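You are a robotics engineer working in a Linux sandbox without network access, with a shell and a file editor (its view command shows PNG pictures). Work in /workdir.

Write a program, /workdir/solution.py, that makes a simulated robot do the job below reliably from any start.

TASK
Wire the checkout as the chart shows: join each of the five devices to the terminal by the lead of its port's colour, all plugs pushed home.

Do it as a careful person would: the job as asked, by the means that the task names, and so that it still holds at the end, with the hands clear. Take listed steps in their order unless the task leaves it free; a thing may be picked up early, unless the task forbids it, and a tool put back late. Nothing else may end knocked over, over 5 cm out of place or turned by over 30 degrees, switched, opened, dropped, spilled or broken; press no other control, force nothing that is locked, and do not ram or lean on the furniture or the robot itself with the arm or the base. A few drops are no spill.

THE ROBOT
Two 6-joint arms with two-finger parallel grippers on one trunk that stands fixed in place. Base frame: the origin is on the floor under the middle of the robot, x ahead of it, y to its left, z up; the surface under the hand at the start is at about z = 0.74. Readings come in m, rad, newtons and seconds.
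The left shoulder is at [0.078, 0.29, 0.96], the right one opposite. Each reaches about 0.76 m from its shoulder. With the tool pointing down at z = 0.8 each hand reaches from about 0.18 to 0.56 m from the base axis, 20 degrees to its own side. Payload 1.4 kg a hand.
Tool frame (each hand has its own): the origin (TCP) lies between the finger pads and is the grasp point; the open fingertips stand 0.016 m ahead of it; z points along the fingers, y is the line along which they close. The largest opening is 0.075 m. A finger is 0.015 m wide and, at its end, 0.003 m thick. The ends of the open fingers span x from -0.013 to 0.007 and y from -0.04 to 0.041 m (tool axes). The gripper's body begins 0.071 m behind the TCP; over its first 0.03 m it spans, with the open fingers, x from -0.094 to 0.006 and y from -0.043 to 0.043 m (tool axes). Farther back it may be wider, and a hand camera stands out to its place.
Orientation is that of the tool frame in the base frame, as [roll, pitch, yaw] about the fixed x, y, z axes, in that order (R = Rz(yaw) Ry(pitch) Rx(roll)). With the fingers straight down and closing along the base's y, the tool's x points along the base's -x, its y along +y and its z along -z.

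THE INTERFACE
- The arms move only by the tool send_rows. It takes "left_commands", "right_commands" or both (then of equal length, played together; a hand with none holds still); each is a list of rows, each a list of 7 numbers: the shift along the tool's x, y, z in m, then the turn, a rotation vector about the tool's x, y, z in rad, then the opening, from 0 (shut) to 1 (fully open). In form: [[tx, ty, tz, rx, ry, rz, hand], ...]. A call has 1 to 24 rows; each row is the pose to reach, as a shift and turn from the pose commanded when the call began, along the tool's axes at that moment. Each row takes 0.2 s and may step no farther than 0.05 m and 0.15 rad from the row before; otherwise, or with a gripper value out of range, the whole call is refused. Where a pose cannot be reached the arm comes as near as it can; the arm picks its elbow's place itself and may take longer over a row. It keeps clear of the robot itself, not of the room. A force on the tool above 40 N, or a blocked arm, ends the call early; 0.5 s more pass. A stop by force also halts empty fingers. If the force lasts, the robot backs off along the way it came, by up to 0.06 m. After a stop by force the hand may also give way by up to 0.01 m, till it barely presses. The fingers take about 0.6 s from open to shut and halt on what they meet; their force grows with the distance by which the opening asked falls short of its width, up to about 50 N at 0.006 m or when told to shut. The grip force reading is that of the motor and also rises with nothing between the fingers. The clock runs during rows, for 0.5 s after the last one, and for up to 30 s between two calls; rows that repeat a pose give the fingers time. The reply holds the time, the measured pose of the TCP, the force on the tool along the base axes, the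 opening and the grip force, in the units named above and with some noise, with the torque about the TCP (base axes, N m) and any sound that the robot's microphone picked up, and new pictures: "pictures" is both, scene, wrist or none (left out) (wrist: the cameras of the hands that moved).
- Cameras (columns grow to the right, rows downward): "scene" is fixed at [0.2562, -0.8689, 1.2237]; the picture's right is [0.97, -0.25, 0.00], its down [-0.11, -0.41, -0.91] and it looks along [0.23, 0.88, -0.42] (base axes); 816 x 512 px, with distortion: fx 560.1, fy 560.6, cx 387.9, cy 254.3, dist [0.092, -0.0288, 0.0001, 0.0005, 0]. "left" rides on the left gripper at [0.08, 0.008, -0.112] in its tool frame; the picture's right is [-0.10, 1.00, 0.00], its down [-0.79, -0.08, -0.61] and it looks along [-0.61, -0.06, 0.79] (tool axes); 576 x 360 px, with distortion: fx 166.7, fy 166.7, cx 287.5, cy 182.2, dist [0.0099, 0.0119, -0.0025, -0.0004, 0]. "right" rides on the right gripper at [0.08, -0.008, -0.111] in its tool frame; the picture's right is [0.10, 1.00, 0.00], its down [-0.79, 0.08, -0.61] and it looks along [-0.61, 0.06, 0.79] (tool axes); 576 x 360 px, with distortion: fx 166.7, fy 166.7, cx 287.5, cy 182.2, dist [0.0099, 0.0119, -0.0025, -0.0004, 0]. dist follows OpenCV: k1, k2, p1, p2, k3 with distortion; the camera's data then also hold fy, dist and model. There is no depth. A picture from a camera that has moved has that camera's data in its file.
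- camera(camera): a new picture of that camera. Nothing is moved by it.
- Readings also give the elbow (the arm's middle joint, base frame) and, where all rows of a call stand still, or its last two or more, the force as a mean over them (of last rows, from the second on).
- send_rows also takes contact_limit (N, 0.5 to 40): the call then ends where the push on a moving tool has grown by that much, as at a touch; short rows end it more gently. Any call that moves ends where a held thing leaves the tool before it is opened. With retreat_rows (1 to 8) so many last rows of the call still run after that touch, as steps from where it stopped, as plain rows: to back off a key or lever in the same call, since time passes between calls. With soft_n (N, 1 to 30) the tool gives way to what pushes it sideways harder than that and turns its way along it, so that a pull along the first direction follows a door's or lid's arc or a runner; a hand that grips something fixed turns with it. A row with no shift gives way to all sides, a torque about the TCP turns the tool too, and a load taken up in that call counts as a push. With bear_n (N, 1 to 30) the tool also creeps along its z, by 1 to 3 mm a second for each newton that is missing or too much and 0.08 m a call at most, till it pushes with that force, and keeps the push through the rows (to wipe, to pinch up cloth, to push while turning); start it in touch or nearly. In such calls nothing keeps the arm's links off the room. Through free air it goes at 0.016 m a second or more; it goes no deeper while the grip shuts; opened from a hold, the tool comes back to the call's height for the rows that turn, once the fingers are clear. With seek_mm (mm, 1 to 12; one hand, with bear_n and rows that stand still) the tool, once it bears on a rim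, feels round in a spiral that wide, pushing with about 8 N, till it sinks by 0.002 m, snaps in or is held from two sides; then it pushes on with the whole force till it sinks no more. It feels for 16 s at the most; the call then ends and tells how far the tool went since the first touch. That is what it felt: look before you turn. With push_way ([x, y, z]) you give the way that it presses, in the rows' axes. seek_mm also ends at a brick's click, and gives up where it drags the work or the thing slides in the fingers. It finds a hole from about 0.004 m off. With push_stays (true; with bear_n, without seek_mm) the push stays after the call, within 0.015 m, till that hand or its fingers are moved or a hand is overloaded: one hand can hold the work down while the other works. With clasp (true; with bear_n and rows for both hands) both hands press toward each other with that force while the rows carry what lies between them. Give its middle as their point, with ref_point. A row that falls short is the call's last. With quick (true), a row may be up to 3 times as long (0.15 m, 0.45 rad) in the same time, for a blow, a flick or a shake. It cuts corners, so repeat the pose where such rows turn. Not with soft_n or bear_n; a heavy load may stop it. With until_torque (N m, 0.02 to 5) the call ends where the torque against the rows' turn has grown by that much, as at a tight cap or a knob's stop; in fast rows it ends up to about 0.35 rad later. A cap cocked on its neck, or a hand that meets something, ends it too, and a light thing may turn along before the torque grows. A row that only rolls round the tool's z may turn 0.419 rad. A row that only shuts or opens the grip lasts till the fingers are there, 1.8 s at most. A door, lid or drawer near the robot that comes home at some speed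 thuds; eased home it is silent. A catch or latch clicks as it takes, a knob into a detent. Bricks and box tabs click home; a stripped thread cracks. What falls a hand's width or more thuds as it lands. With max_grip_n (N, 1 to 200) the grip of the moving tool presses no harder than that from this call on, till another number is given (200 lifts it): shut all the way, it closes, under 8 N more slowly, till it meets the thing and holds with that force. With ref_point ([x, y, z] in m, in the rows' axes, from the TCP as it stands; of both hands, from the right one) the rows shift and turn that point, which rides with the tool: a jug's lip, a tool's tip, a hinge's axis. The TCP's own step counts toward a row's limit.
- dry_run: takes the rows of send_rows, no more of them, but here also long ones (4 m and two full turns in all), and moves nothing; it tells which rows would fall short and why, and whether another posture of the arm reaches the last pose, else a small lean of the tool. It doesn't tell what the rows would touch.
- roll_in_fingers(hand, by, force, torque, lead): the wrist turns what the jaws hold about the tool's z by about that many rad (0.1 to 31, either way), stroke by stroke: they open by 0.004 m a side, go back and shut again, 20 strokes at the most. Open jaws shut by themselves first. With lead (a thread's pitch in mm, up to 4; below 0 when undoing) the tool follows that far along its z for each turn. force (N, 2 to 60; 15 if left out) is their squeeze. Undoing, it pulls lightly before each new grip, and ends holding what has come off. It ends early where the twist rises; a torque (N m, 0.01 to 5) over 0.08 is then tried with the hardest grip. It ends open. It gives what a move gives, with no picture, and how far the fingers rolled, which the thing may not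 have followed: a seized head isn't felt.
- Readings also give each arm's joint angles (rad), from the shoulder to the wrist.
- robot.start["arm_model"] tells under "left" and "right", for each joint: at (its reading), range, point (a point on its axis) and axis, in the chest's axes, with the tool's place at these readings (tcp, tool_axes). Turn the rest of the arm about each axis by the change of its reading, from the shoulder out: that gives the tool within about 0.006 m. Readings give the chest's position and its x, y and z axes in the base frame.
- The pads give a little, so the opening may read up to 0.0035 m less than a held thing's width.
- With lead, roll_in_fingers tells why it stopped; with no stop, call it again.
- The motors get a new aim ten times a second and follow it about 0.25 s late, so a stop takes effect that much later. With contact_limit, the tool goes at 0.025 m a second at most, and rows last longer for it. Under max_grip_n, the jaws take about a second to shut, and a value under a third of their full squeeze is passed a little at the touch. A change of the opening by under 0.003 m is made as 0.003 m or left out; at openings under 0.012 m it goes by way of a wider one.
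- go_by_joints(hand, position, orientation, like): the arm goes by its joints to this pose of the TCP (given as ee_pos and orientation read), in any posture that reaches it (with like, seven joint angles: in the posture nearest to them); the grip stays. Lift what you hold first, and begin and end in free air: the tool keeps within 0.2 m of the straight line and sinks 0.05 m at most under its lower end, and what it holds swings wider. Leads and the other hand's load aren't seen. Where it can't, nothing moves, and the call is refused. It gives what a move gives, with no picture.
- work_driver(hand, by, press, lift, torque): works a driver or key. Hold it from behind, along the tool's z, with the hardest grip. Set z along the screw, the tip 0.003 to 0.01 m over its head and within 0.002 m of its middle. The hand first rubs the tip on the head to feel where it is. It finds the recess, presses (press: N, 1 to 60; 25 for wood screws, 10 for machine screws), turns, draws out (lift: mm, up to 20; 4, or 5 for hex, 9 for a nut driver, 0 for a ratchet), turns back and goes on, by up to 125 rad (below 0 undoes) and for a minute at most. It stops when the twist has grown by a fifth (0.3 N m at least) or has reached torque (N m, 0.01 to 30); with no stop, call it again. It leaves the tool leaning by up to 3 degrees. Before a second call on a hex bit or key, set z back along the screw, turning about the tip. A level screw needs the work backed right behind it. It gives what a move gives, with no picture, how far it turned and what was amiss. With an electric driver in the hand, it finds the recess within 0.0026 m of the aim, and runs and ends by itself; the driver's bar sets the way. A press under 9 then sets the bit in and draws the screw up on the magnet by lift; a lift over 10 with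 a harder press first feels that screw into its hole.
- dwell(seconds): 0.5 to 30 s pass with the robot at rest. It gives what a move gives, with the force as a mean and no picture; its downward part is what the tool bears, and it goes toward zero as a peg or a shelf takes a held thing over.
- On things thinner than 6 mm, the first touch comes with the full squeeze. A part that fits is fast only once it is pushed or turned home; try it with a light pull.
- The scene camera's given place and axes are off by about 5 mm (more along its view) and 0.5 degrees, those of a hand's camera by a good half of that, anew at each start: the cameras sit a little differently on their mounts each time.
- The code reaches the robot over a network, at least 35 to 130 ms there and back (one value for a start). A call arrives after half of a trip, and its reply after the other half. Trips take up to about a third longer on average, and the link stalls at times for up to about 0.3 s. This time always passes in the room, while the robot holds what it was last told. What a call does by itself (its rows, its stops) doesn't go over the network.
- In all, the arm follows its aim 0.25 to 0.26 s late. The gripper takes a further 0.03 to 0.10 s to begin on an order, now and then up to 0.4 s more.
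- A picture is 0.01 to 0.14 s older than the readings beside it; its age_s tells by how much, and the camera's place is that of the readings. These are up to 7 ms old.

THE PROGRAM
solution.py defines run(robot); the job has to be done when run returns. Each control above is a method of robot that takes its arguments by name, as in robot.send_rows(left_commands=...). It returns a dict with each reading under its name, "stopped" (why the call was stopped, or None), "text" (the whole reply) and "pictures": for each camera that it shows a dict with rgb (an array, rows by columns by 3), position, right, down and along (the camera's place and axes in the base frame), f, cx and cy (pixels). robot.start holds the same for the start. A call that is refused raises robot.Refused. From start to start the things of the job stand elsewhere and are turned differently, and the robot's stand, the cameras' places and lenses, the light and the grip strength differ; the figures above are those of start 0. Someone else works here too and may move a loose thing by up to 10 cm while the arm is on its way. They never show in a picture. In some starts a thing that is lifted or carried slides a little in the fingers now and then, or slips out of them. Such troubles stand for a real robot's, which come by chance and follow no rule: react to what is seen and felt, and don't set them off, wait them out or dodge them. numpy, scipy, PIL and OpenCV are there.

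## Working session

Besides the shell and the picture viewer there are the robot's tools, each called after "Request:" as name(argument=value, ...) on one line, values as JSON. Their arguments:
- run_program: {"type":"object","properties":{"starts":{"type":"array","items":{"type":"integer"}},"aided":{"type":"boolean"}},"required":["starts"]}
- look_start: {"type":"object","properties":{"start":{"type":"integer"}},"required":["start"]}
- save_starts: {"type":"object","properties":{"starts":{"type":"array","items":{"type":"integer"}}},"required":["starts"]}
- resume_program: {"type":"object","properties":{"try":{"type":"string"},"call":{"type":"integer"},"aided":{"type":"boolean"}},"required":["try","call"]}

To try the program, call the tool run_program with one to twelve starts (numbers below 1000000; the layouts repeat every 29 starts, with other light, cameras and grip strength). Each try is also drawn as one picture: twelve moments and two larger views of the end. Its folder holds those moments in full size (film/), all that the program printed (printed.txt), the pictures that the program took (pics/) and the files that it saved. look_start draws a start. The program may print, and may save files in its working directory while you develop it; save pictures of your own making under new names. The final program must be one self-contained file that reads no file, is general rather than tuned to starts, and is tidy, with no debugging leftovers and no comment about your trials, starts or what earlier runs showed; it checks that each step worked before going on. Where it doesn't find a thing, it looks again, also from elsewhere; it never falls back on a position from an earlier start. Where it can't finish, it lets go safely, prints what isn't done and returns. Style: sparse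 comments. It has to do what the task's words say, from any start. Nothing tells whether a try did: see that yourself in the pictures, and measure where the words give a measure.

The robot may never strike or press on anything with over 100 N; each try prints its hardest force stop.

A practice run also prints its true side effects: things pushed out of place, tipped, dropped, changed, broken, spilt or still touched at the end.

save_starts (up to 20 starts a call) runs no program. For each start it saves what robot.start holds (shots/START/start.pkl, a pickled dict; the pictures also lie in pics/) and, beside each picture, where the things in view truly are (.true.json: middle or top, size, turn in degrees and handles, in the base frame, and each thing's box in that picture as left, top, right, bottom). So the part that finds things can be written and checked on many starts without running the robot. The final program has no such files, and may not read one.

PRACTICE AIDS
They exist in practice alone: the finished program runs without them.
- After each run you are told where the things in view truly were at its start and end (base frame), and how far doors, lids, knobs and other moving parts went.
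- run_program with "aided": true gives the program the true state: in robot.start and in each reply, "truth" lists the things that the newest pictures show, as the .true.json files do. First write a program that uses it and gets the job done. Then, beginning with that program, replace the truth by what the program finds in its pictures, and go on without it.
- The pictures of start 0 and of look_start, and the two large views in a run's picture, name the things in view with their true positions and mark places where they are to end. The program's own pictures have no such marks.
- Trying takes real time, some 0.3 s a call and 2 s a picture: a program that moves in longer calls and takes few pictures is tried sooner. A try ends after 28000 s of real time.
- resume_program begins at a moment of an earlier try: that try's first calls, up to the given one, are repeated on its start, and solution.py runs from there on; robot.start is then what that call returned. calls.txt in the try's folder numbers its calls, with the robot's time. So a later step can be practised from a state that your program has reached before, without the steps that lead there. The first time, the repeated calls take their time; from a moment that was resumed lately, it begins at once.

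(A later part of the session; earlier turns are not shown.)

```bash
cd /workdir; cat src/b_view.py src/c_plug.py
```

```text
def tint(rgb, colour):
    """How strongly white-balanced pixels show a colour; about 0 on the table and on dark things."""
    r, g, b = rgb[..., 0], rgb[..., 1], rgb[..., 2]
    if colour == "red":
        return np.minimum(r - 1.1 * g, r - 2.4 * g + 1.3 * b)
    if colour == "green":
        return g - 1.12 * np.maximum(1.1 * r, b)
    if colour == "blue":
        return b - 1.1 * np.maximum(r, g)
    if colour == "yellow":
        return np.minimum(np.minimum(r, g) - 1.3 * b, 4 * (g - 0.63 * r))
    return np.minimum(3 * (r - 0.83 * g), 3 * np.minimum(g, b) - 2 * r)


def colour_of(patch):
    rgb = patch.mean((0, 1))
    strength = [tint(rgb, colour) / (rgb.max() + 10) for colour in COLOURS[:4]]
    return COLOURS[int(np.argmax(strength))] if max(strength) > 0.12 else "white"


def peak(score):
    """Row, column and value of a map's inner maximum, to a fraction of a cell."""
    i, j = np.unravel_index(score.argmax(), score.shape)
    if not (0 < i < score.shape[0] - 1 and 0 < j < score.shape[1] - 1):
        return 0, 0, 0
    di, dj = (0.5 * (a - c) / (a - 2 * b + c - 1e-12) for a, b, c in (score[i - 1:i + 2, j], score[i, j - 1:j + 2]))
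    return i + di, j + dj, score[i, j]


class View:
    """A wrist picture, with the arm's state at that time and the landmarks measured in it."""

    def __init__(self, arm, picture):
        self.arm, self.q, self.terms, self.opening = arm, arm.q, arm.terms, arm.opening
        self.focal = np.array([picture["f"], picture.get("fy", picture["f"])])
        self.centre = np.array([picture["cx"], picture["cy"]])
        self.dist = np.array(picture.get("dist", np.zeros(5)), float)
        self.rgb = np.asarray(picture["rgb"], np.float32)
        self.slack = np.zeros(6)
        self.loose = 1.0
        self.marks = []
        self.place()

    def place(self):
        angles = self.q + self.terms @ self.arm.errors[:18] + self.slack
        self.tcp, self.tool, self.axes, self.pivots = self.arm.chain(angles)
        self.eye, self.R = self.arm.camera(angles)

    def project(self, points):
        x = (points - self.eye) @ self.R
        a, b = (np.clip(x[..., i] / np.maximum(x[..., 2], 1e-3), -4, 4) for i in (0, 1))
        k1, k2, p1, p2, k3 = self.dist
        r2 = a * a + b * b
        near = np.minimum(r2, 4.5)
        gain = 1 + near * (k1 + near * (k2 + near * k3))
        return self.centre + self.focal * np.stack([a * gain + 2 * p1 * a * b + p2 * (r2 + 2 * a * a),
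                                                    b * gain + p1 * (r2 + 2 * b * b) + 2 * p2 * a * b], -1)

    def rays(self, pixels):
        flat = ((np.reshape(pixels, (-1, 1, 2)) - self.centre) / self.focal).astype(float)
        flat = cv2.undistortPoints(flat, np.eye(3), self.dist)[:, 0]
        return np.c_[flat, np.ones(len(flat))] @ self.R.T

    def on_level(self, pixels, z):
        rays = self.rays(pixels)
        return self.eye + rays * ((z - self.eye[2]) / np.minimum(rays[:, 2:], -1e-3))

    def sees(self, points):
        """Whether points are in the picture and clear of the gripper."""
        pixels = self.project(points)
        inside = np.all((pixels > 2) & (pixels < np.array(self.rgb.shape[1::-1]) - 3), -1)
        across, below = np.moveaxis(pixels - self.project(self.tcp + 0.016 * self.tool[:, 2]), -1, 0)
        across = across + 0.1 * self.arm.side * below
        hidden = (below > -8) & (np.abs(across) < 8 + 600 * self.opening + np.minimum(0.75 * below, 75))
        return inside & ~hidden

    def sample(self, points, image=None):
        pixels = self.project(points).astype(np.float32)
        return cv2.remap(self.rgb if image is None else image, pixels[..., 0], pixels[..., 1],
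                         cv2.INTER_LINEAR, borderMode=cv2.BORDER_REPLICATE)

    def upright(self, middle, along, width, height, cell=0.0005):
        """Points of an upright patch, given its half sizes."""
        y, z = (np.arange(-round(half / cell), round(half / cell) + 1) * cell for half in (width, height))
        return middle + y[None, :, None] * along + z[:, None, None] * UP

    def grain(self, point, along):
        """The size of a pixel on an upright face at a point, sideways and upward."""
        here, *others = self.project(point + 0.001 * np.array([0 * UP, along, UP]))
        return 0.001 * np.linalg.norm(np.linalg.pinv((others - here).T), axis=1)

    def patches(self):
        """Coloured patches of a plate's size with a dull middle, as (colour, pixel, point at the ports' height)."""
        found = []
        for colour in COLOURS[:4]:
            strength = tint(self.rgb, colour)
            mask = ndimage.gaussian_filter(strength / (self.rgb.max(2) + 15), 0.7) > 0.11
            for outline in cv2.findContours(mask.astype(np.uint8), cv2.RETR_EXTERNAL, cv2.CHAIN_APPROX_NONE)[0]:
                m = cv2.moments(outline)
                if m["m00"] < 20 or m["m00"] < 0.82 * cv2.contourArea(cv2.convexHull(outline)):
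                    continue
                pixel = np.array([m["m10"], m["m01"]]) / m["m00"]
                point = self.on_level(pixel, PORT_Z)[0]
                area = 4 * np.prod(PLATE / self.grain(point, self.tool[:, 1]))
                x, y, w, h = cv2.boundingRect(outline)
                middle = cv2.getRectSubPix(strength, (1, 1), tuple(pixel))[0, 0]
                dull = middle < 0.8 * np.percentile(strength[y:y + h, x:x + w], 90)
                if dull and 0.25 < m["m00"] / area < 1.8 and np.linalg.norm(point - self.eye) < 0.7:
                    found.append((colour, pixel, point))
        return found

    def plate(self, middle, along, colour, reach):
        """Fit a blurred plate with its hole near a point. Gives its middle and the share of the patch explained."""
        points = self.upright(middle, along, 0.017 + reach, 0.014 + reach)
        patch = self.sample(points)
        if colour != "white":
            patch = patch - 0.8 * patch.mean(2, keepdims=True)
        y, z = np.meshgrid(np.arange(-34, 35) * 0.0005, np.arange(-28, 29) * 0.0005)
        blur = 1.27 * self.grain(middle, along)

        def box(half):
            return np.prod([special.erf((x + h) / s) - special.erf((x - h) / s)
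                            for x, h, s in zip((y, z), half, blur)], 0) / 4

        basis, mix = np.linalg.qr(np.stack([np.ones_like(y), box(PLATE), box(HOLE[colour])], -1).reshape(-1, 3))
        basis = basis.T.reshape(3, *y.shape).astype(np.float32)
        parts = np.array([[cv2.matchTemplate(channel, shape, cv2.TM_CCORR) for channel in cv2.split(patch)]
                          for shape in basis])
        total = cv2.matchTemplate((patch ** 2).sum(2), np.ones(y.shape, np.float32), cv2.TM_CCORR)
        i, j, score = peak((parts[1:] ** 2).sum((0, 1)) / (total - (parts[0] ** 2).sum(0) + 1e4))
        _, plate, hole = np.linalg.solve(mix, parts[:, :, int(i + 0.5), int(j + 0.5)])
        if plate @ hole > 0 or colour == "white" and plate.sum() < 0:
            score = 0
        return middle + (j * 0.0005 - reach) * along + (i * 0.0005 - reach) * UP, score

    def label(self, middle, along, reach=0.0):
        return self.sample(self.upright(middle, along, 0.016 + reach, 0.008 + reach)).mean(2)


class Port:
    def __init__(self, colour):
        self.colour = colour
        self.label, self.label_grain = None, np.inf
        self.seen, self.filled = 0, False


class Row:
    """The ports. Their line and places are fitted together with the errors of both arms."""

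    def __init__(self, arms):
        self.arms, self.ports, self.views = arms, [], []
        self.yaw, self.distance, self.places = 0.0, 0.5, np.zeros(0)

    @property
    def inward(self):
        return heading(self.yaw)

    @property
    def along(self):
        return heading(self.yaw + np.pi / 2)

    def point(self, place, depth, z):
        return place * self.along + (self.distance - depth) * self.inward + z * UP

    def spot(self, point):
        """A point's place along the row and its depth in front of the ports."""
        return np.stack([point @ self.along, self.distance - point @ self.inward], -1)

    def place(self, port):
        return self.places[self.ports.index(port)]

    def middle(self, port):
        return self.point(self.place(port), 0, PORT_Z)

    def of_colour(self, colour):
        return sorted((port for port in self.ports if port.colour == colour), key=self.place)

    def free(self, colour):
        return [port for port in self.of_colour(colour) if not port.filled]

    def seat(self, port):
        """The plug as it sits in a port when it is home."""
        return Plug(port.colour, self.middle(port) - BODY[0] * self.inward, turn(self.yaw * UP))

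    def begin(self, view):
        """Start the row from the longest line of coloured patches in a view."""
        patches = view.patches()
        points = np.array([patch[2] for patch in patches])
        lines = [np.abs((points - a) @ np.cross(b - a, UP)) < 0.005 * np.linalg.norm(b - a)
                 for a in points for b in points if np.linalg.norm(b - a) > 0.06]
        best = np.flatnonzero(max(lines, key=np.sum, default=[]))
        if len(best) < 4:
            return False
        normal = np.linalg.svd(points[best, :2] - points[best, :2].mean(0))[2][1]
        self.yaw = np.arctan2(*(normal * np.sign(normal @ (points[best[0]] - view.eye)[:2]))[::-1])
        self.distance = np.mean(points[best] @ self.inward)
        self.ports, self.places = [Port(patches[i][0]) for i in best], points[best] @ self.along
        self.views, view.marks = [view], [(port, 0.0, patches[i][1], 1.0) for port, i in zip(self.ports, best)]
        return True

    def discover(self, view):
        """Add the plates on the row's line that are not known yet."""
        for place in view.eye @ self.along + np.arange(-0.3, 0.3, 0.01):
            point = self.point(place, 0, PORT_Z)
            patch = view.upright(0 * UP, self.along, 0.008, 0.008, 0.004)
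            if (np.any(np.abs(self.places - place) < 0.026) or not view.sees(point + 1.8 * patch).all()
                    or view.grain(point, self.along).max() > 0.0028):
                continue
            colour = colour_of(view.sample(point + patch))
            middle, score = view.plate(point, self.along, colour, 0.007)
            if (score > GOOD_PLATE[colour == "white"] and abs(middle[2] - PORT_Z) < 0.004
                    and colour == colour_of(view.sample(middle + patch))):
                self.ports.append(Port(colour))
                self.places = np.r_[self.places, middle @ self.along]
                view.marks.append((self.ports[-1], 0.0, view.project(middle), 0.5))

    def prune(self):
        """Keep the two best attested ports of each colour. Tells whether all ten are there."""
        keep = [port for colour in COLOURS for port in sorted(self.of_colour(colour), key=lambda p: -p.seen)[:2]
                if port.seen > 1]
        self.places, self.ports = np.array([self.place(port) for port in keep]), keep
        for view in self.views:
            view.marks = [mark for mark in view.marks if mark[0] in keep and mark[3] < 1]
        return len(keep) == 2 * len(COLOURS)

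    def match_roughly(self, view):
        """Pair patches with ports by the shift in the picture on which most of them agree."""
        pairs = [(port, pixel, pixel - view.project(self.middle(port)))
                 for colour, pixel, _ in view.patches() for port in self.of_colour(colour)]
        pairs = [pair for pair in pairs if np.linalg.norm(pair[2]) < 50]
        groups = [[other for other in pairs if np.linalg.norm(other[2] - pair[2])
                   < 3 + 0.2 * np.linalg.norm(other[1] - pair[1])] for pair in pairs]
        best = max(groups, key=lambda g: len({p[0] for p in g}) - 0.02 * np.linalg.norm(g[0][2]), default=[])
        view.marks = [(port, 0.0, pixel, 1.0) for port, pixel, _ in best] if len(best) >= 3 else []

    def measure(self, view, reach):
        """Measure the free plates and the labels above all plates."""
        marks = []
        corners = np.array([y * self.along + z * UP for y in (-0.016, 0.016) for z in (-0.009, 0.009)])
        for port in self.ports:
            middle = self.middle(port)
            grain = view.grain(middle, self.along).max()
            if grain > 0.0036:
                continue
            above, clear = middle + LABEL * UP, view.sees(middle + LABEL * UP + corners).all()
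            if port.label is not None and clear and grain < 0.0028:
                z, y, score = peak(cv2.matchTemplate(view.label(above, self.along, reach), port.label,
                                                     cv2.TM_CCOEFF_NORMED))
                if score > 0.8:
                    found = above + (y * 0.0005 - reach) * self.along + (z * 0.0005 - reach) * UP
                    marks.append((port, LABEL, view.project(found), 0.3))
            if not port.filled and view.sees(middle + corners).all():
                found, score = view.plate(middle, self.along, port.colour, reach)
                if score > GOOD_PLATE[port.colour == "white"]:
                    port.seen += 1
                    marks.append((port, 0.0, view.project(found), 0.25 if score > 0.9 else 0.4))
                    if clear and grain < 0.9 * port.label_grain and np.linalg.norm(found - middle) < 0.001:
                        port.label, port.label_grain = view.label(found + LABEL * UP, self.along), grain
        view.marks = marks + [old for old in view.marks if old[3] >= 1 and all(old[0] is not new[0] for new in marks)]

    def register(self, view, rough=False):
        """Take a view into the fit. Tells whether it showed enough landmarks."""
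        self.views.append(view)
        if rough:
            self.match_roughly(view)
            self.adjust(8)
        for reach in (0.007, 0.003):
            self.measure(view, reach)
            self.adjust(3 if rough else 1)
        view.arm.slack = view.slack
        counter = self.point(view.eye @ self.along + np.linspace(-0.25, 0.25, 40)[:, None, None],
                             np.linspace(0.01, 0.2, 20)[:, None], TABLE)
        if view.sees(counter).sum() > 100:
            colour = np.median(view.sample(counter)[view.sees(counter)], 0)
            view.rgb *= (COUNTER_RGB / colour).astype(np.float32)
        return len({mark[0] for mark in view.marks}) >= 3

    def adjust(self, rounds=2):
        """Robust Gauss-Newton steps; each view has some slack of its own in the joints."""
        for _ in range(rounds):
            values = np.r_[self.arms[0].errors, self.arms[1].errors, self.yaw, self.distance, self.places]
            prior = np.r_[ARM_SPREAD, ARM_SPREAD, np.ones(len(values) - 48)] ** -2
            H = np.diag(prior)
            g = prior * np.r_[np.tile(ARM_MEAN, 2) - values[:48], np.zeros(len(values) - 48)]
            slacks = []
            for view in self.views:
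                if not view.marks:
                    continue
                J, S, miss = self.linearise(view, len(values))
                own = (SLACK * view.loose) ** -2
                inverse = np.linalg.inv(S.T @ S + np.diag(own))
                free, coupled = inverse @ (S.T @ miss - own * view.slack), inverse @ S.T @ J
                H += J.T @ (J - S @ coupled)
                g += J.T @ (miss - S @ free)
                slacks.append((view, free, coupled))
            step = np.linalg.solve(H, g)
            values += step
            self.arms[0].errors, self.arms[1].errors = values[:24], values[24:48]
            self.yaw, self.distance, self.places = values[48], values[49], values[50:]
            for view, free, coupled in slacks:
                view.slack = view.slack + free - coupled @ step
            for view in self.views:
                view.place()

    def linearise(self, view, size):
        """A view's weighted misses and their slopes by the shared values and by its slack."""
        ports, height, pixels, spread = map(np.array, zip(*view.marks))
        index = np.array([self.ports.index(port) for port in ports])
        points = self.point(self.places[index, None], 0, PORT_Z + height[:, None])
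        at = view.project(points)
        slope = (view.project(points[:, None] + 1e-5 * np.eye(3)) - at[:, None]).transpose(0, 2, 1) / 1e-5
        weight = 1 / np.hypot(spread, 0.4 * np.linalg.norm(pixels - at, axis=1))
        moves = np.zeros((len(index), size, 3))
        joints = -np.cross(view.axes, points[:, None] - view.pivots)
        first = 24 * self.arms.index(view.arm)
        moves[:, first:first + 18] = view.terms.T @ joints
        moves[:, first + 18:first + 21] = -np.cross(view.R.T, (points - view.eye)[:, None])
        moves[:, first + 21:first + 24] = -view.R.T
        moves[:, 48], moves[:, 49] = np.cross(UP, points), self.inward
        moves[np.arange(len(index)), 50 + index] = self.along
        slope = slope * weight[:, None, None]
        return ((slope @ moves.transpose(0, 2, 1)).reshape(-1, size),
                (slope @ joints.transpose(0, 2, 1)).reshape(-1, 6), ((pixels - at) * weight[:, None]).ravel())


class Plug:
    """A plug's body: its middle, and axes that point to the tip, to its left and up."""

    def __init__(self, colour, middle, axes, score=0.0):
        self.colour, self.middle, self.axes, self.score = colour, middle, axes, score

    @property
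    def yaw(self):
        return np.arctan2(self.axes[1, 0], self.axes[0, 0])

    @property
    def tip(self):
        return self.middle + self.axes[:, 0] * (BODY[0] + PIN[self.colour])


def box_corners(half):
    return np.array([[x, y, z] for x in (-1, 1) for y in (-1, 1) for z in (-1, 1)]) * half


def plug_shape(yaw, lean):
    """A lying plug as it shows on a millimetre map of the counter, for a line of sight with that lean."""
    shape = np.zeros((71, 71), np.uint8)
    boot = np.vstack([box_corners([0, half, half]) - [x, 0, 0] for x, half in ((0.015, 0.0042), (0.025, 0.0028))])
    for part in (box_corners(BODY), boot, box_corners([0.005, 0.0018, 0.0018]) - [0.029, 0, 0]):
        part = part @ turn(yaw * UP).T
        flat = (part[:, :2] + part[:, 2:] * lean) * 1000 + 35
        cv2.fillConvexPoly(shape, cv2.convexHull(np.int32(flat * 16)), 255, cv2.LINE_AA, 4)
    return cv2.GaussianBlur(shape.astype(np.float32), (0, 0), 1.2)


def colour_mask(view, colour):
    """From 0 to 1: how surely each pixel belongs to a lead of that colour."""
    rgb = cv2.GaussianBlur(view.rgb, (0, 0), 0.6)
    return np.clip(tint(rgb, colour) / (rgb.max(2) + 25) / FULL_TINT[colour], 0, 1).astype(np.float32)


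def find_plugs(view, row, colour):
    """The plugs of a colour that lie on the counter in a view, best first."""
    level = TABLE + BODY[2]
    x, y = np.meshgrid(*(np.arange(-340, 341) * 0.001 + centre for centre in view.eye[:2]))
    ground = np.dstack([x, y, np.full(x.shape, level)])
    chart = view.sample(ground, colour_mask(view, colour))
    room = ndimage.gaussian_filter(ndimage.distance_transform_edt(chart > 0.5), 2)
    seated = [row.seat(port).middle for port in row.of_colour(colour) if port.filled]
    plugs = []
    for i, j in np.argwhere((room == ndimage.maximum_filter(room, 21)) & (room > 5) & (room < 18)):
        point = ground[i, j]
        lean = (point - view.eye)[:2] / (view.eye[2] - level)
        if min(i, j, 680 - i, 680 - j) < 48 or np.linalg.norm(lean) > 1.6 or not view.sees(point):
            continue
        if row.spot(point)[1] < 0.004 or any(
                np.linalg.norm(view.on_level(view.project(at), level)[0] - point) < 0.012 for at in seated):
            continue
        window = chart[i - 47:i + 48, j - 47:j + 48]
        score, (dj, di), yaw = max(
            (*cv2.minMaxLoc(cv2.matchTemplate(window, plug_shape(yaw, lean), cv2.TM_CCOEFF_NORMED))[1::2], yaw)
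            for yaw in np.arange(-np.pi, np.pi, np.pi / 18))
        plug = Plug(colour, ground[i + di - 12, j + dj - 12], turn(yaw * UP), score)
        if score > 0.6:
            plug = fit_plug([view], plug, LYING)
            if plug.score > 0.55 and view.sees(plug.middle + box_corners(BODY) @ plug.axes.T).all():
                plug.score *= score
                plugs.append(plug)
    plugs.sort(key=lambda plug: -plug.score)
    return [plug for i, plug in enumerate(plugs)
            if all(np.linalg.norm(plug.middle - other.middle) > 0.015 for other in plugs[:i])]


def outline_misses(view, plug, strength, reach):
    """Points of the body's outline, their outward directions in the picture, and where the edge is found."""
    corners = plug.middle + box_corners(BODY - ROUNDING) @ plug.axes.T
    pixels = view.project(corners)
    hull = cv2.convexHull(pixels.astype(np.float32), returnPoints=False)[:, 0]
    points, normals = [], []
    for a, b in zip(hull, np.roll(hull, -1)):
        edge = pixels[b] - pixels[a]
        count = int(np.linalg.norm(edge) / 1.5)
        for share in (np.arange(count) + 0.5) / max(count, 1):
            points.append(corners[a] + share * (corners[b] - corners[a]))
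            normals.append(np.array([edge[1], -edge[0]]) / np.linalg.norm(edge))
    points, normals = np.array(points), np.array(normals)
    slope = (view.project(points[:, None] + 1e-5 * np.eye(3)) - view.project(points)[:, None]) / 1e-5
    slope = np.einsum("nij,nj->ni", slope, normals)
    steps = np.arange(-reach - 1.5, reach + 1.6, 0.25)
    offsets = ROUNDING * np.linalg.norm(slope, axis=1)[:, None] + steps
    at = (view.project(points)[:, None] + offsets[..., None] * normals[:, None]).astype(np.float32)
    fall = -ndimage.gaussian_filter1d(cv2.remap(strength, at[..., 0], at[..., 1], cv2.INTER_CUBIC), 2.5, order=1)
    top = fall[:, 6:-6].argmax(1) + 6
    before, height, after = (fall[np.arange(len(top)), top + k] for k in (-1, 0, 1))
    miss = steps[top] + 0.125 * (before - after) / np.minimum(before - 2 * height + after, -1e-6)
    sharp = np.clip(height / max(np.percentile(height, 70), 1e-3), 0, 1) * (height >= np.maximum(before, after))
    return points, slope, miss, sharp * (sharp > 0.3)


def fit_plug(views, plug, spread):
    """Fit the body's outline. Spread says how far it may shift and turn in its own axes; the score is the share met."""
    strengths = [cv2.GaussianBlur(tint(view.rgb, plug.colour), (0, 0), 0.6) for view in views]
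    fitted, change = plug, np.zeros(6)
    for reach in (4, 3, 2, 1.5, 1.5):
        points, slope, miss, sharp = (np.concatenate(part) for part in zip(
            *(outline_misses(view, fitted, strength, reach) for view, strength in zip(views, strengths))))
        J = np.c_[slope @ plug.axes, np.cross(points - fitted.middle, slope) @ plug.axes]
        step = np.zeros(6)
        for _ in range(3):
            weight = (sharp / 0.5) ** 2 / (1 + ((miss - J @ step) / (0.3 * reach)) ** 2)
            step = np.linalg.solve((J.T * weight) @ J + np.diag(spread ** -2), J.T @ (weight * miss) - change / spread ** 2)
        change += step
        fitted = Plug(plug.colour, plug.middle + plug.axes @ change[:3], plug.axes @ turn(change[3:]),
                      np.mean((sharp > 0) & (np.abs(miss - J @ step) < 0.8)))
    return fitted


def refit_plug(view, plug, tight):
    """Fit a plug that is probably where it is expected, but may have tipped or slid."""
    close = fit_plug([view], plug, tight)
    shifts = [(0, 0)] + [(x, z) for x in (-0.005, 0.005) for z in (-0.003, 0.003) if close.score < 0.5]
    far = max((fit_plug([view], Plug(plug.colour, plug.middle + plug.axes @ [x, 0, z], plug.axes), ASKEW)
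               for x, z in shifts), key=lambda fitted: fitted.score)
    tipped = np.linalg.norm(turn_between(close.axes, far.axes)) > 0.06
    return far if far.score > close.score + 0.1 - 0.1 * tipped else close


class Counter:
    """What was last seen in front of the row: the loose plugs, and a map of the leads and the free room."""

    def __init__(self, row):
        self.row = row
        self.plugs = {colour: [] for colour in COLOURS}
        places = np.arange(row.places.min() - 0.25, row.places.max() + 0.25, CELL)
        self.spots = np.dstack(np.meshgrid(places, np.arange(0, 0.33, CELL)))
        self.owner = np.full(self.spots.shape[:2], "", object)

    def missing(self, colour):
        return len(self.row.free(colour)) - len(self.plugs[colour])

    def update(self, view):
        reach = 1.3 * (view.eye[2] - TABLE)
        points = self.row.point(self.spots[..., :1], self.spots[..., 1:], TABLE + 0.003)
        seen = view.sees(points) & (np.linalg.norm((points - view.eye)[..., :2], axis=-1) < reach)
        rgb = view.sample(points, cv2.GaussianBlur(view.rgb, (0, 0), 1.0)) / COUNTER_RGB
        bare = (rgb.mean(-1) > 0.45) & (rgb[..., 1] > 0.87 * rgb.max(-1)) & (rgb.min(-1) > 0.85 * rgb.max(-1))
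        self.owner[seen] = np.where(bare, "free", "other")[seen]
        for colour in COLOURS:
            self.owner[seen & (view.sample(points, colour_mask(view, colour)) > 0.4)] = colour
            found = find_plugs(view, self.row, colour)
            old = [plug for plug in self.plugs[colour]
                   if all(np.linalg.norm(plug.middle - new.middle) > 0.02 for new in found)
                   and (np.linalg.norm((plug.middle - view.eye)[:2]) > 0.75 * reach
                        or not view.sees(plug.middle + 1.5 * box_corners(BODY)).all())]
            self.plugs[colour] = (found + old)[:len(self.row.free(colour))]

    def room(self, colour):
        """For each cell, how far it is from anything but bare counter and the lead of that colour."""
        own = ndimage.binary_dilation(self.owner == colour, iterations=2)
        return CELL * ndimage.distance_transform_edt(own | (self.owner == "free"))

    def cover(self, colour, spots):
        """Below 1 where the lead of that colour will lie once it is wired."""
        first, last = map(self.row.place, self.row.of_colour(colour))
        size = [(last - first) / 2 + 0.045, 0.18 - 0.2 * (last - first)]
        return np.linalg.norm((spots - [(first + last) / 2, 0]) / size, 3, axis=-1)
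```

```bash
cd /workdir; cat src/d_job.py
```

```text
class Grip:
    """A way to take a plug by its sides: the arm, the fingers' tilt, and whether the hand faces the cable."""

    def __init__(self, arm, tilt, flip=0.0):
        self.arm, self.tilt, self.flip = arm, tilt, flip
        self.inserts = tilt >= TILT and not flip

    def pose(self, middle, yaw, lift=0.0):
        R = hand_axes(yaw + self.flip, self.tilt)
        return middle - 0.016 * R[:, 2] + (lift - 0.003) * UP, R


class Hold:
    """A plug in a hand, kept in the frame of that hand's camera."""

    def __init__(self, view, plug):
        self.arm, self.colour, self.width = view.arm, plug.colour, view.opening
        self.take(view, plug)

    def take(self, view, plug):
        self.middle, self.axes = (plug.middle - view.eye) @ view.R, view.R.T @ plug.axes

    def plug(self):
        eye, R = self.arm.camera(self.arm.angles())
        return Plug(self.colour, eye + R @ self.middle, R @ self.axes)

    def pose_for(self, middle, yaw):
        """The hand's pose that holds the plug level at a point."""
        plug = self.plug()
        p, R = self.arm.pose()
        swing = turn(yaw * UP) @ plug.axes.T
        return middle + swing @ (p - plug.middle), swing @ R


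class Hands:
    """Looking, taking, carrying and plugging in."""

    def __init__(self, robot):
        self.arms = [Arm(robot, "left"), Arm(robot, "right")]
        self.row = Row(self.arms)
        self.active = None

    def travel(self, arm, p, R, height=0.85):
        """Move an empty hand over the leads to a pose, with the other one out of the way."""
        if arm is not self.active:
            self.stow(self.arms[arm is self.arms[0]])
            self.active = arm
        start, axes = arm.pose()
        swing = np.linalg.norm(turn_between(axes, R))
        if np.linalg.norm((p - start)[:2]) > 0.015 or swing > 0.3:
            if start[2] < height - 0.01:
                arm.move(np.r_[start[:2], height], axes)
            if swing > 2:
                between = np.r_[(start + p)[:2] / 2, max(height, start[2])]
                arm.move(between, hand_axes(np.arctan2(*(between - arm.shoulder)[1::-1]), 0.2))
            if p[2] < height - 0.01:
                arm.move(np.r_[p[:2], height], R)
        arm.move(p, R)

    def stow(self, arm):
        start, axes = arm.pose()
        rest = np.array([0.33, 0.36 * arm.side, 0.97])
        if np.linalg.norm(start - rest) > 0.03:
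            if start[2] < 0.86:
                arm.move(np.r_[start[:2], 0.88], axes)
            arm.move(rest, hand_axes(0.0, 0.35))

    def look(self, arm, rough=False):
        view = arm.picture()
        view.loose = 3.0 if arm.push.any() else 1.0
        view.good = self.row.register(view, rough)
        note("look", view)  #D
        return view

    def best_arm(self, p, R):
        return max(self.arms, key=lambda arm: min(arm.ease(p, R), 0.15) + 0.01 * (arm is self.active))

    def reachable(self, arm, place, depth, z, yaw, tilt):
        """The pose in front of the row, or the nearest one along the row that the arm can take."""
        R = hand_axes(self.row.yaw + yaw, tilt)
        for shift in sorted(np.arange(-0.3, 0.31, 0.03), key=abs):
            p = self.row.point(place + shift, depth, z)
            if arm.ease(p, R) > 0.05:
                return p, R
        return None

    def look_down(self, place, depth, z=0.88):
        """A picture of the counter round a spot, from as nearly above it as an arm can get."""
        row = self.row
        for tilt, back in ((0.0, 0.0), (0.0, -0.05), (0.25, 0.0), (0.25, 0.06)):
            p, R = row.point(place, depth + back - 0.01, z), hand_axes(row.yaw, tilt)
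            arm = self.best_arm(p, R)
            if arm.ease(p, R) > 0.03:
                break
        pose = self.reachable(arm, place, depth + back - 0.01, z, 0.0, tilt)
        if not pose:
            raise Trouble("a part of the counter is out of sight")
        arm.grip = 0.0
        self.travel(arm, *pose)
        return self.look(arm)

    def find_row(self):
        for radius, z in ((0.32, 0.88), (0.37, 0.87), (0.29, 0.84)):
            for arm, yaw in zip(self.arms * 2, (0.0, 0.0, 0.75, -0.75)):
                arm.grip = 0.0
                p = (radius + 0.07 * abs(yaw)) * heading(yaw + 0.2 * arm.side * (yaw == 0)) + z * UP
                self.travel(arm, p, hand_axes(yaw, 0.5))
                view = arm.picture()
                if self.row.begin(view):
                    return view
        raise Trouble("the ports were not found")

    def survey(self):
        """Find the ten ports, and let both arms learn their errors from them."""
        row = self.row
        first = self.find_row()
        place = row.spot(first.tcp)[0]
        stands = [(0.0, 0.17, 0.85, 0.0, 0.55), (0.05, 0.14, 0.83, 0.3, 0.6), (0.12, 0.12, 0.86, -0.3, 0.4)]
        for arm in sorted(self.arms, key=lambda arm: arm is not first.arm):
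            arm.grip = 0.0
            for shift, depth, z, yaw, tilt in stands:
                pose = self.reachable(arm, place + shift * arm.side, depth, z, yaw * arm.side, tilt)
                if pose:
                    self.travel(arm, *pose, height=z)
                    view = self.look(arm, rough=True)
                    if view.good:
                        row.discover(view)
        for lap in range(4):
            places = np.linspace(row.places.min() - 0.03, row.places.max() + 0.03, 5 + lap % 2)
            for i, place in enumerate(places if self.active.side < 0 else places[::-1]):
                yaw, tilt = 0.25 * (-1) ** (i + lap), 0.5 + 0.12 * (i % 2)
                arm = self.best_arm(row.point(place, 0.09, 0.82), hand_axes(row.yaw + yaw, tilt))
                pose = self.reachable(arm, place, 0.09, 0.82, yaw, tilt)
                if pose:
                    self.travel(arm, *pose, height=0.82)
                    row.discover(self.look(arm, rough=True))
            for view in row.views:
                row.discover(view)
                row.measure(view, 0.004)
            complete = row.prune()
            row.adjust(3)
            if complete:
                return
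        raise Trouble("not all ports were found")

    def fits(self, grip, middle, yaw, margin=0.0):
        """Whether a grip can be taken on a plug at that place, clear of the devices and the plugs in them."""
        row, arm = self.row, grip.arm
        p, R = grip.pose(middle, yaw)
        fingers = np.array([[x, y * side, z] for side in (-1, 1) for x, y, z in FINGER])
        parts = p + np.vstack([fingers, arm.mount[0] + box_corners(0.018)]) @ R.T
        place, depth = row.spot(parts).T
        beside = (place < row.places.min() - 0.07) | (place > row.places.max() + 0.08)
        if np.any((depth < 0.001) & (parts[:, 2] < DEVICE_TOP) & ~beside):
            return False
        for port in row.ports:
            if port.filled and np.any((np.abs(place - row.place(port)) < 0.011) & (depth < 0.04) & (parts[:, 2] < 0.79)):
                return False
        return min(arm.ease(p + lift * UP, R) for lift in (0.0, 0.06)) > margin

    def grips(self, middle, yaw, margin=0.0):
        """The ways to take a plug at that place, those with which it can be plugged in first."""
        arms = sorted(self.arms, key=lambda arm: -arm.ease(*Grip(arm, TILT).pose(middle, yaw)))
        ways = (Grip(arm, tilt, flip) for flip in (0.0, np.pi) for tilt in (TILT, 0.72, 0.3, 0.0) for arm in arms)
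        return (grip for grip in ways if self.fits(grip, middle, yaw, margin))

    def serves(self, grip, port):
        pose = grip.pose(self.row.seat(port).middle, self.row.yaw)
        return grip.inserts and grip.arm.ease(*pose) > 0

    def hover(self, grip, plug):
        """Look at a loose plug from close above it. Gives the plug as it lies now."""
        arm = grip.arm
        arm.grip = OPEN / 0.075
        p, R = grip.pose(plug.middle, plug.yaw, 0.07)
        self.travel(arm, p, R, height=p[2] if arm.pose()[0][2] < 0.84 else 0.85)
        near = [new for new in find_plugs(self.look(arm), self.row, plug.colour)
                if np.linalg.norm(new.middle - plug.middle) < 0.025]
        if not near:
            raise Trouble(f"the {plug.colour} plug is not where it was seen")
        return near[0]

    def grasp(self, grip, plug, lift=0.0):
        arm, colour = grip.arm, plug.colour
        p, R = grip.pose(plug.middle, plug.yaw, 0.024)
        arm.move(p, R)
        arm.settle(p, R, 0.003)
        view = self.look(arm)
        plug = fit_plug([view], plug, LYING * [0.2, 0.5, 1, 1, 1, 0.3])
        note("low", plug)  #D
        if plug.score < 0.4:
            raise Trouble(f"the {colour} plug is not where it was seen")
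        if crowded(view, plug):
            lift = 0.004
        p, R = grip.pose(plug.middle, plug.yaw, lift)
        arm.move(p + 0.005 * UP, R, 0.01)
        arm.shift(p, R)
        if np.linalg.norm(arm.pose()[0] - p) > 0.002:
            arm.shift(p, R, 0.8)
        arm.set_grip(0.0)
        view = self.look(arm)
        note("shut", arm, p, lift)  #D
        if not 0.0162 < arm.opening < 0.0188:
            raise Trouble(f"the {colour} plug was not gripped squarely")
        across = view.tool[:, 1]
        middle = plug.middle + across * ((view.tcp - plug.middle) @ across)
        plug = Plug(colour, middle, turn((np.arctan2(-across[0], across[1]) - grip.flip) * UP))
        hold = Hold(view, plug)
        note("hold", hold, refit_plug(view, plug, GRIPPED))  #D
        hold.take(view, refit_plug(view, plug, GRIPPED))
        return hold

    def check(self, hold):
        """Measure the held plug anew: it may have slid in the fingers."""
        view = self.look(hold.arm)
        plug = refit_plug(view, hold.plug(), CARRIED)
        note("check", hold, plug)  #D
        if abs(view.opening - hold.width) > 0.002 or plug.score < 0.35:
            raise Trouble(f"the {hold.colour} plug slipped in the fingers")
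        hold.take(view, plug)

    def carry(self, hold, grip, place, depth, yaw):
        """Bring the held plug over the others to above a spot. A loose lead is towed well out from the ports."""
        row, plug = self.row, hold.plug()
        start, now = row.spot(plug.middle)
        stops = [(start, max(now, 0.045), plug.yaw)]
        if len(row.free(hold.colour)) == 2 and abs(place - start) > 0.15:
            for lane in np.arange(0.18, 0.1, -0.02):
                lanes = [(start + (place - start) * share, lane, yaw) for share in (0.2, 0.9)]
                if all(self.fits(grip, row.point(s, d, CARRY_Z), yaw) for s, d, _ in lanes):
                    stops += lanes
                    break
        for s, d, angle in stops + [(place, depth, yaw)]:
            hold.arm.move(*hold.pose_for(row.point(s, d, CARRY_Z), angle), 0.02)

    def lay(self, hold, grip, place, depth, yaw):
        self.carry(hold, grip, place, depth, yaw)
        for gap in (0.008, 0.001):
            hold.arm.move(*hold.pose_for(self.row.point(place, depth, TABLE + BODY[2] + gap), yaw), 0.012)

    def insert(self, hold, grip, port):
        row = self.row
        for attempt, aim in enumerate(AIMS):
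            self.carry(hold, grip, row.place(port), 0.03 + BODY[0] + PIN[port.colour], row.yaw)
            self.check(hold)
            self.approach(hold, port, aim)
            if self.press(hold, port, aim, 21 + 4 * (attempt > 0)):
                return
            hold.arm.move(*self.toward(hold, port, np.r_[-0.02, aim]), 0.01)
        raise Trouble(f"the {hold.colour} plug did not go in")

    def offset(self, hold, port):
        """The plug's tip from the port's middle: inward, along the row and up."""
        return (hold.plug().tip - self.row.middle(port)) @ turn(self.row.yaw * UP)

    def toward(self, hold, port, offset):
        seat = self.row.seat(port)
        return hold.pose_for(seat.middle + seat.axes @ (offset - [PIN[port.colour], 0, 0]), seat.yaw)

    def approach(self, hold, port, aim):
        """Come up to the port in small forward steps, which keep the joints' friction on one side."""
        arm = hold.arm
        arm.move(*self.toward(hold, port, np.r_[-0.028, aim + [0, 0.001]]), 0.015)
        for gap in (0.022, 0.016, 0.011, 0.007):
            arm.shift(*self.toward(hold, port, np.r_[-gap, aim]), 0.8)
            note("step", self, hold, port)  #D
        self.look(arm)
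        note("step", self, hold, port)  #D
        for _ in range(8):
            offset = self.offset(hold, port)
            if np.abs(offset[1:] - aim).max() < 0.0005 and offset[0] > -0.003:
                break
            arm.shift(*self.toward(hold, port, np.r_[min(offset[0] + 0.002, -0.002), aim]), 0.7)
            note("step", self, hold, port)  #D

    def lean(self, hold, port, aim, ahead, force):
        """Move the tip on by a step, and add the joint lag that makes a force along the plug."""
        arm = hold.arm
        q = arm.angles()
        offset = np.r_[self.offset(hold, port)[0] + ahead / 0.6, aim + [0, FLEX * force]]
        target = arm.solve(*self.toward(hold, port, offset), q)[0]
        push = arm.jacobian(q, hold.plug().tip)[:3].T @ self.row.inward * force / STIFFNESS
        command, arm.push = arm.command + 0.6 * (target - q) + push - arm.push, push
        reply = arm.send([command], quick=True)
        note("lean", self, hold, port, force, reply)  #D
        return reply

    def press(self, hold, port, aim, hardest):
        """Feel whether the plug is in the port's mouth, then push it home. Tells whether it snapped in."""
        arm = hold.arm
        force, last, snapped = 0.0, -1.0, False
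        for _ in range(14):
            depth = self.offset(hold, port)[0]
            free = depth < -0.001 or depth < 0.001 and depth - last > 0.0004
            force, last = force + 1.5 * (not free), depth
            if self.lean(hold, port, aim, 0.0015 * free, force)["stopped"] or force >= 6:
                break
        self.look(arm)
        note("step", self, hold, port)  #D
        if self.offset(hold, port)[0] > 0.0018:
            for force in (9, 12, 15, hardest):
                reply = self.lean(hold, port, aim, 0, force)
                snapped = "snap" in reply["text"] or "click" in reply["text"]
                if snapped or reply["stopped"]:
                    break
        push, arm.push = arm.push, np.zeros(6)
        if push.any():
            arm.play_out([arm.command - push])
        self.look(arm)
        note("step", self, hold, port)  #D
        port.filled = snapped or self.offset(hold, port)[0] > PIN[port.colour] - 0.001
        return port.filled

    def let_go(self, arm):
        arm.set_grip(0.027)
        p, R = arm.pose()
        arm.move(p + 0.03 * UP, R, 0.01)
        arm.move(p + 0.07 * UP, R)


def crowded(view, plug):
    """Whether a cable lies where the fingers are to come down."""
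    x, y = np.meshgrid(np.linspace(-0.012, 0.008, 11), np.outer([-1, 1], np.linspace(0.014, 0.02, 4)))
    points = plug.middle + np.dstack([x, y, np.full(x.shape, -0.004)]) @ plug.axes.T
    return max(view.sample(points, colour_mask(view, colour)).max() for colour in COLOURS) > 0.6
```

```bash
cd /workdir; cat src/e_plan.py src/z_dev.py dev/m.py
```

```text
class Job(Hands):
    """Decides what to take next, and where to put it."""

    def __init__(self, robot):
        super().__init__(robot)
        self.counter = None
        self.failures = dict.fromkeys(COLOURS, 0)
        self.shifted = dict.fromkeys(COLOURS, 0)

    def scan(self, place, depth):
        self.counter.update(self.look_down(place, depth))
        note("plugs", self)  #D

    def search(self, colour, near=None):
        """Look, from ever farther off, until all loose plugs of a colour are known."""
        row, counter = self.row, self.counter
        if near is None:
            cells = counter.spots[counter.owner == colour]
            near = np.median(cells, 0) if len(cells) else np.array([row.places.mean(), 0.12])
        near = np.array([near[0], np.clip(near[1], 0.08, 0.19)])
        shifts = [(0, 0), (0.08, -0.04), (-0.08, -0.04), (0.05, 0.07), (-0.05, 0.07)]
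        shifts += [(side * far, 0) for far in (0.18, 0.32, 0.46, 0.6) for side in (1, -1)]
        for i, (place, depth) in enumerate(near + shifts):
            if not counter.missing(colour) or i == 5 and counter.plugs[colour]:
                break
            if row.places.min() - 0.17 < place < row.places.max() + 0.17:
                self.scan(place, min(depth, 0.2))

    def order(self):
        """The leads still to be wired: one that is begun, then those with the shortest way."""
        row = self.row

        def rank(colour):
            ports = np.mean([row.place(port) for port in row.of_colour(colour)])
            way = [abs(np.mean([row.spot(plug.middle)[0] for plug in self.counter.plugs[colour]] or [9]) - ports)]
            return self.failures[colour] // 3, len(row.free(colour)), way[0] - 0.3 * abs(np.diff(
                [row.place(port) for port in row.of_colour(colour)])[0])

        return sorted((colour for colour in COLOURS if row.free(colour) and self.failures[colour] < 12), key=rank)

    def handle(self, grip, plug, action):
        """Take a plug and do something with it. Tells whether it lay as it was thought to."""
        row, arm, known = self.row, grip.arm, self.counter.plugs[plug.colour]
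        known.remove(plug)
        seen = self.hover(grip, plug)
        if np.linalg.norm(seen.middle - plug.middle) > 0.015 or abs(wrap(seen.yaw - plug.yaw)) > 0.3:
            known.append(seen)
            return
        known.clear()
        hold = None
        try:
            hold = self.grasp(grip, seen, 0.004 * (self.failures[plug.colour] % 2))
            action(hold)
        except Trouble:
            if hold and abs(arm.opening - hold.width) < 0.003:
                self.give_up(hold, grip)
            raise
        finally:
            place, depth = row.spot(arm.pose()[0])
            self.let_go(arm)
        self.search(plug.colour, (place + 0.07 * np.sign(row.spot(seen.middle)[0] - place), max(depth, 0.13)))

    def give_up(self, hold, grip):
        """Draw a plug back from the row and lay it down."""
        plug = hold.plug()
        if self.row.spot(plug.tip)[1] < 0.015:
            p, R = hold.arm.pose()
            hold.arm.move(p - 0.025 * self.row.inward, R, 0.01)
        place, depth = self.row.spot(plug.middle)
        spot = self.find_spot(plug, grip, lambda spots: 0.0)
        self.lay(hold, grip, *(spot or (place, max(depth, 0.09), plug.yaw)))

    def find_spot(self, plug, grip, dislike, port=None):
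        """The cheapest spot to lay a plug on with this grip; with a port, one from which it can be plugged in."""
        row, counter = self.row, self.counter
        spots, room = counter.spots[::4, ::4], counter.room(plug.colour)[::4, ::4]
        cost = np.linalg.norm(spots - row.spot(plug.middle), axis=-1) + dislike(spots)
        cost += 8 * np.maximum(0.032 - room, 0) + 3 * np.maximum(spots[..., 1] - 0.17, 0) + 9 * (spots[..., 1] < 0.07)
        for other in row.of_colour(plug.colour):
            if other.filled:
                cost += 5 * np.maximum(np.linalg.norm(spots - [row.place(other), 0], axis=-1) - 0.19, 0)
        for other in counter.plugs[plug.colour]:
            if other is not plug:
                cost += 5 * np.maximum(0.06 - np.linalg.norm(spots - row.spot(other.middle), axis=-1), 0)
        options = sorted((cost[i, j] + 0.06 * abs(angle), *spots[i, j], row.yaw + angle)
                         for i, j in np.argwhere(cost < 0.8) for angle in (0.0, 0.5, -0.5, 1.0, -1.0)
                         if abs(wrap(row.yaw + angle - plug.yaw)) < 2)
        takers = [Grip(arm, tilt) for arm in self.arms for tilt in (TILT, 0.72)]
        takers = [taker for taker in takers if port is None or self.serves(taker, port)]
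        for _, place, depth, yaw in options:
            middle = row.point(place, depth, TABLE + BODY[2])
            if self.fits(grip, middle, yaw, 0.03) and any(self.fits(taker, middle, yaw, 0.1) for taker in takers):
                return place, depth, yaw
        return None

    def shift(self, plug, dislike, port=None):
        """Lay a plug elsewhere."""
        self.shifted[plug.colour] += 1
        for grip in self.grips(plug.middle, plug.yaw):
            spot = self.find_spot(plug, grip, dislike, port)
            if spot:
                note("shift", self, plug, grip, spot)  #D
                return self.handle(grip, plug, lambda hold: self.lay(hold, grip, *spot))
        raise Trouble(f"the {plug.colour} plug cannot be moved")

    def clear_way(self, colour, order):
        """Move one plug from where this lead is going to lie. Tells whether there was one."""
        row, counter = self.row, self.counter
        blockers = [plug for other in order if other != colour and self.shifted[other] < 5
                    for plug in counter.plugs[other] if counter.cover(colour, row.spot(plug.middle)) < 1]
        if not blockers:
            return False
        plug = max(blockers, key=lambda plug: row.spot(plug.middle)[1])
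        earlier = order[1:order.index(plug.colour)]
        self.shift(plug, lambda spots: 9.0 * (counter.cover(colour, spots) < 1.17)
                   + 0.08 * np.any([counter.cover(other, spots) < 1.17 for other in earlier], 0))
        return True

    def wire(self, colour):
        """Plug in one plug of a lead, or bring it within reach of the arm that can."""
        row = self.row
        plugs = sorted(self.counter.plugs[colour], key=lambda plug: row.spot(plug.middle)[0])
        ports = row.free(colour)
        if not plugs:
            raise Trouble(f"no {colour} plug was found")
        pairs = list(zip(plugs * 2, ports))
        leftward = np.mean([row.place(port) - row.spot(plug.middle)[0] for plug, port in pairs]) > 0
        if leftward != (self.failures[colour] % 4 > 1):
            pairs.reverse()
        for plug, port in pairs:
            grips = list(self.grips(plug.middle, plug.yaw))
            for grip in grips:
                if self.serves(grip, port) and abs(wrap(plug.yaw - row.yaw)) < 2:
                    note("wire", self, plug, grip, port)  #D
                    return self.handle(grip, plug, lambda hold: self.insert(hold, grip, port))
            if grips and self.shifted[colour] < 12:
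                return self.shift(plug, lambda spots: 0.5 * np.abs(spots[..., 0] - row.place(port)), port)
        raise Trouble(f"the {colour} plug is out of reach")

    def inspect(self):
        """Look at all plugged ports from above, and push home a plug that stands out."""
        row = self.row
        ports = sorted((port for port in row.ports if port.filled), key=row.place, reverse=self.active.side > 0)
        view = None
        for port in ports:
            seat = row.seat(port)
            if view is None or abs((view.eye - seat.middle) @ row.along) > 0.06:
                view = self.look_down(row.place(port) + 0.04 * np.sign(row.place(ports[-1]) - row.place(port)), 0.02, 0.86)
            plug = max((fit_plug([view], Plug(port.colour, seat.middle - out * row.inward, seat.axes), SEATED)
                        for out in (0.0, 0.005)), key=lambda plug: plug.score)
            note("seat", self, port, plug)  #D

    def work(self):
        row = self.row
        self.survey()
        self.counter = Counter(row)
        places = np.linspace(row.places.min() - 0.05, row.places.max() + 0.05, 5)
        for place in places if self.active.side < 0 else places[::-1]:
            self.scan(place, 0.15)
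        for _ in range(70):
            order = self.order()
            if not order:
                break
            try:
                self.search(order[0])
                if not self.clear_way(order[0], order):
                    self.wire(order[0])
            except Trouble as trouble:
                note("TROUBLE", trouble)  #D
                self.failures[order[0]] += 1
        self.inspect()
        for arm in self.arms:
            self.stow(arm)




import pickle, time, traceback
np.set_printoptions(precision=4, suppress=True, linewidth=170)
LOG = []
class Rec:
    def __init__(s, robot):
        s.robot = robot; s.start = robot.start; LOG.append(robot.start); s.n = 0; s.last = robot.start; s.truth = robot.start.get('truth', [])
    def send_rows(s, **k):
        r = s.robot.send_rows(**k); s.n += 1; r['call'] = s.n; r['args'] = k; LOG.append(r); s.last = r
        if r.get('truth') and r.get('pictures'): s.truth = r['truth']
        if r['stopped']: print(s.n, '  STOPPED', r['stopped'][:70])
        if 'heard' in r['text']: print(s.n, '  ', heard(r))
        return r
    def camera(s, **k):
        s.n += 1; r = s.robot.camera(**k); LOG.append(dict(call=s.n)); return r
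def mm(x): return np.round(np.array(x) * 1000, 1)
def heard(r): return [l for l in r['text'].split('\n') if 'heard' in l]
def note(tag, *a):
    n = REC.n
    if tag == 'look':
        v = a[0]; v.call = n; v.reply = {k: x for k, x in REC.last.items() if k != 'pictures'}; v.command = v.arm.command; v.push = v.arm.push
        print(n, 'look', v.arm.name, len(v.marks), mm(v.slack))
    elif tag == 'plugs':
        j = a[0]; print(n, 'plugs', ' '.join(c[0] + ':' + ','.join('(%.0f %.0f %.0f)' % (*j.row.spot(p.middle) * 1000, np.degrees(wrap(p.yaw - j.row.yaw))) for p in ps) for c, ps in j.counter.plugs.items()))
    elif tag == 'low': print(n, 'low', a[0].middle, round(np.degrees(a[0].yaw), 1), round(a[0].score, 2))
    elif tag == 'shut': print(n, 'shut', mm(a[0].pose()[0] - a[1]), a[0].opening, 'lift', a[2])
    elif tag in ('shift', 'wire'):
        j, p, g, t = a; print(n, '====', tag, p.colour, mm(j.row.spot(p.middle)), round(np.degrees(wrap(p.yaw - j.row.yaw))), g.arm.name, g.tilt, round(g.flip), '->', (mm(t[:2]), round(np.degrees(t[2] - j.row.yaw))) if tag == 'shift' else mm(j.row.place(t)), 't', REC.last['t'])
    elif tag == 'seat':
        j, port, p = a; s = j.row.seat(port); print(n, 'seat', port.colour, mm(j.row.place(port)), mm((p.middle - s.middle) @ s.axes), round(p.score, 2))
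    elif tag in ('hold', 'check'):
        h, p = a; o = h.plug(); P, R = h.arm.pose()
        print(n, tag, 'moved', mm((p.middle - o.middle) @ o.axes), np.degrees(o.axes.T @ turn_between(o.axes, p.axes)).round(1), 'tip', mm((p.tip - o.tip) @ o.axes), 'score %.2f' % p.score, 'from tcp', mm((p.middle - P) @ p.axes), 'pitch %.1f' % np.degrees(p.axes[2, 0]))
    elif tag in ('step', 'lean'):
        j, h, port = a[:3]; e = np.degrees(turn_between(turn(j.row.yaw * UP), h.plug().axes)).round(1)
        print(n, ' ', tag, mm(j.offset(h, port)), e, *(('F', a[3], round(-h.arm.force @ j.row.inward, 1)) if tag == 'lean' else ()))
    else: print(n, tag, *a)
def save(job):
    for a in job.arms: a.robot = None
    for v in job.row.views: v.rgb = np.clip(v.rgb * 0.7 + 0.5, 0, 255).astype(np.uint8)
    def plain(o): return {k: x for k, x in o.__dict__.items() if k not in ('arm', 'marks', 'robot')}
    for r in LOG[1:]:
        for k, p in r.get('pictures', {}).items(): p['rgb'] = None
    pickle.dump(dict(log=LOG, arms=[plain(a) for a in job.arms], row=(job.row.yaw, job.row.distance, job.row.places), ports=[plain(p) for p in job.row.ports],
        views=[dict(plain(v), side=v.arm.name, marks=[(job.row.ports.index(m[0]), *m[1:]) for m in v.marks]) for v in job.row.views]), open('log.pkl', 'wb'))
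def run(robot):
    global REC
    REC = Rec(robot); job = Job(REC)
    try: main(job)
    except Exception: traceback.print_exc(); print(traceback.format_exc())
    print('cpu', time.process_time(), 'FILLED', sum(p.filled for p in job.row.ports), job.failures); save(job)
def main(job): job.work()
```

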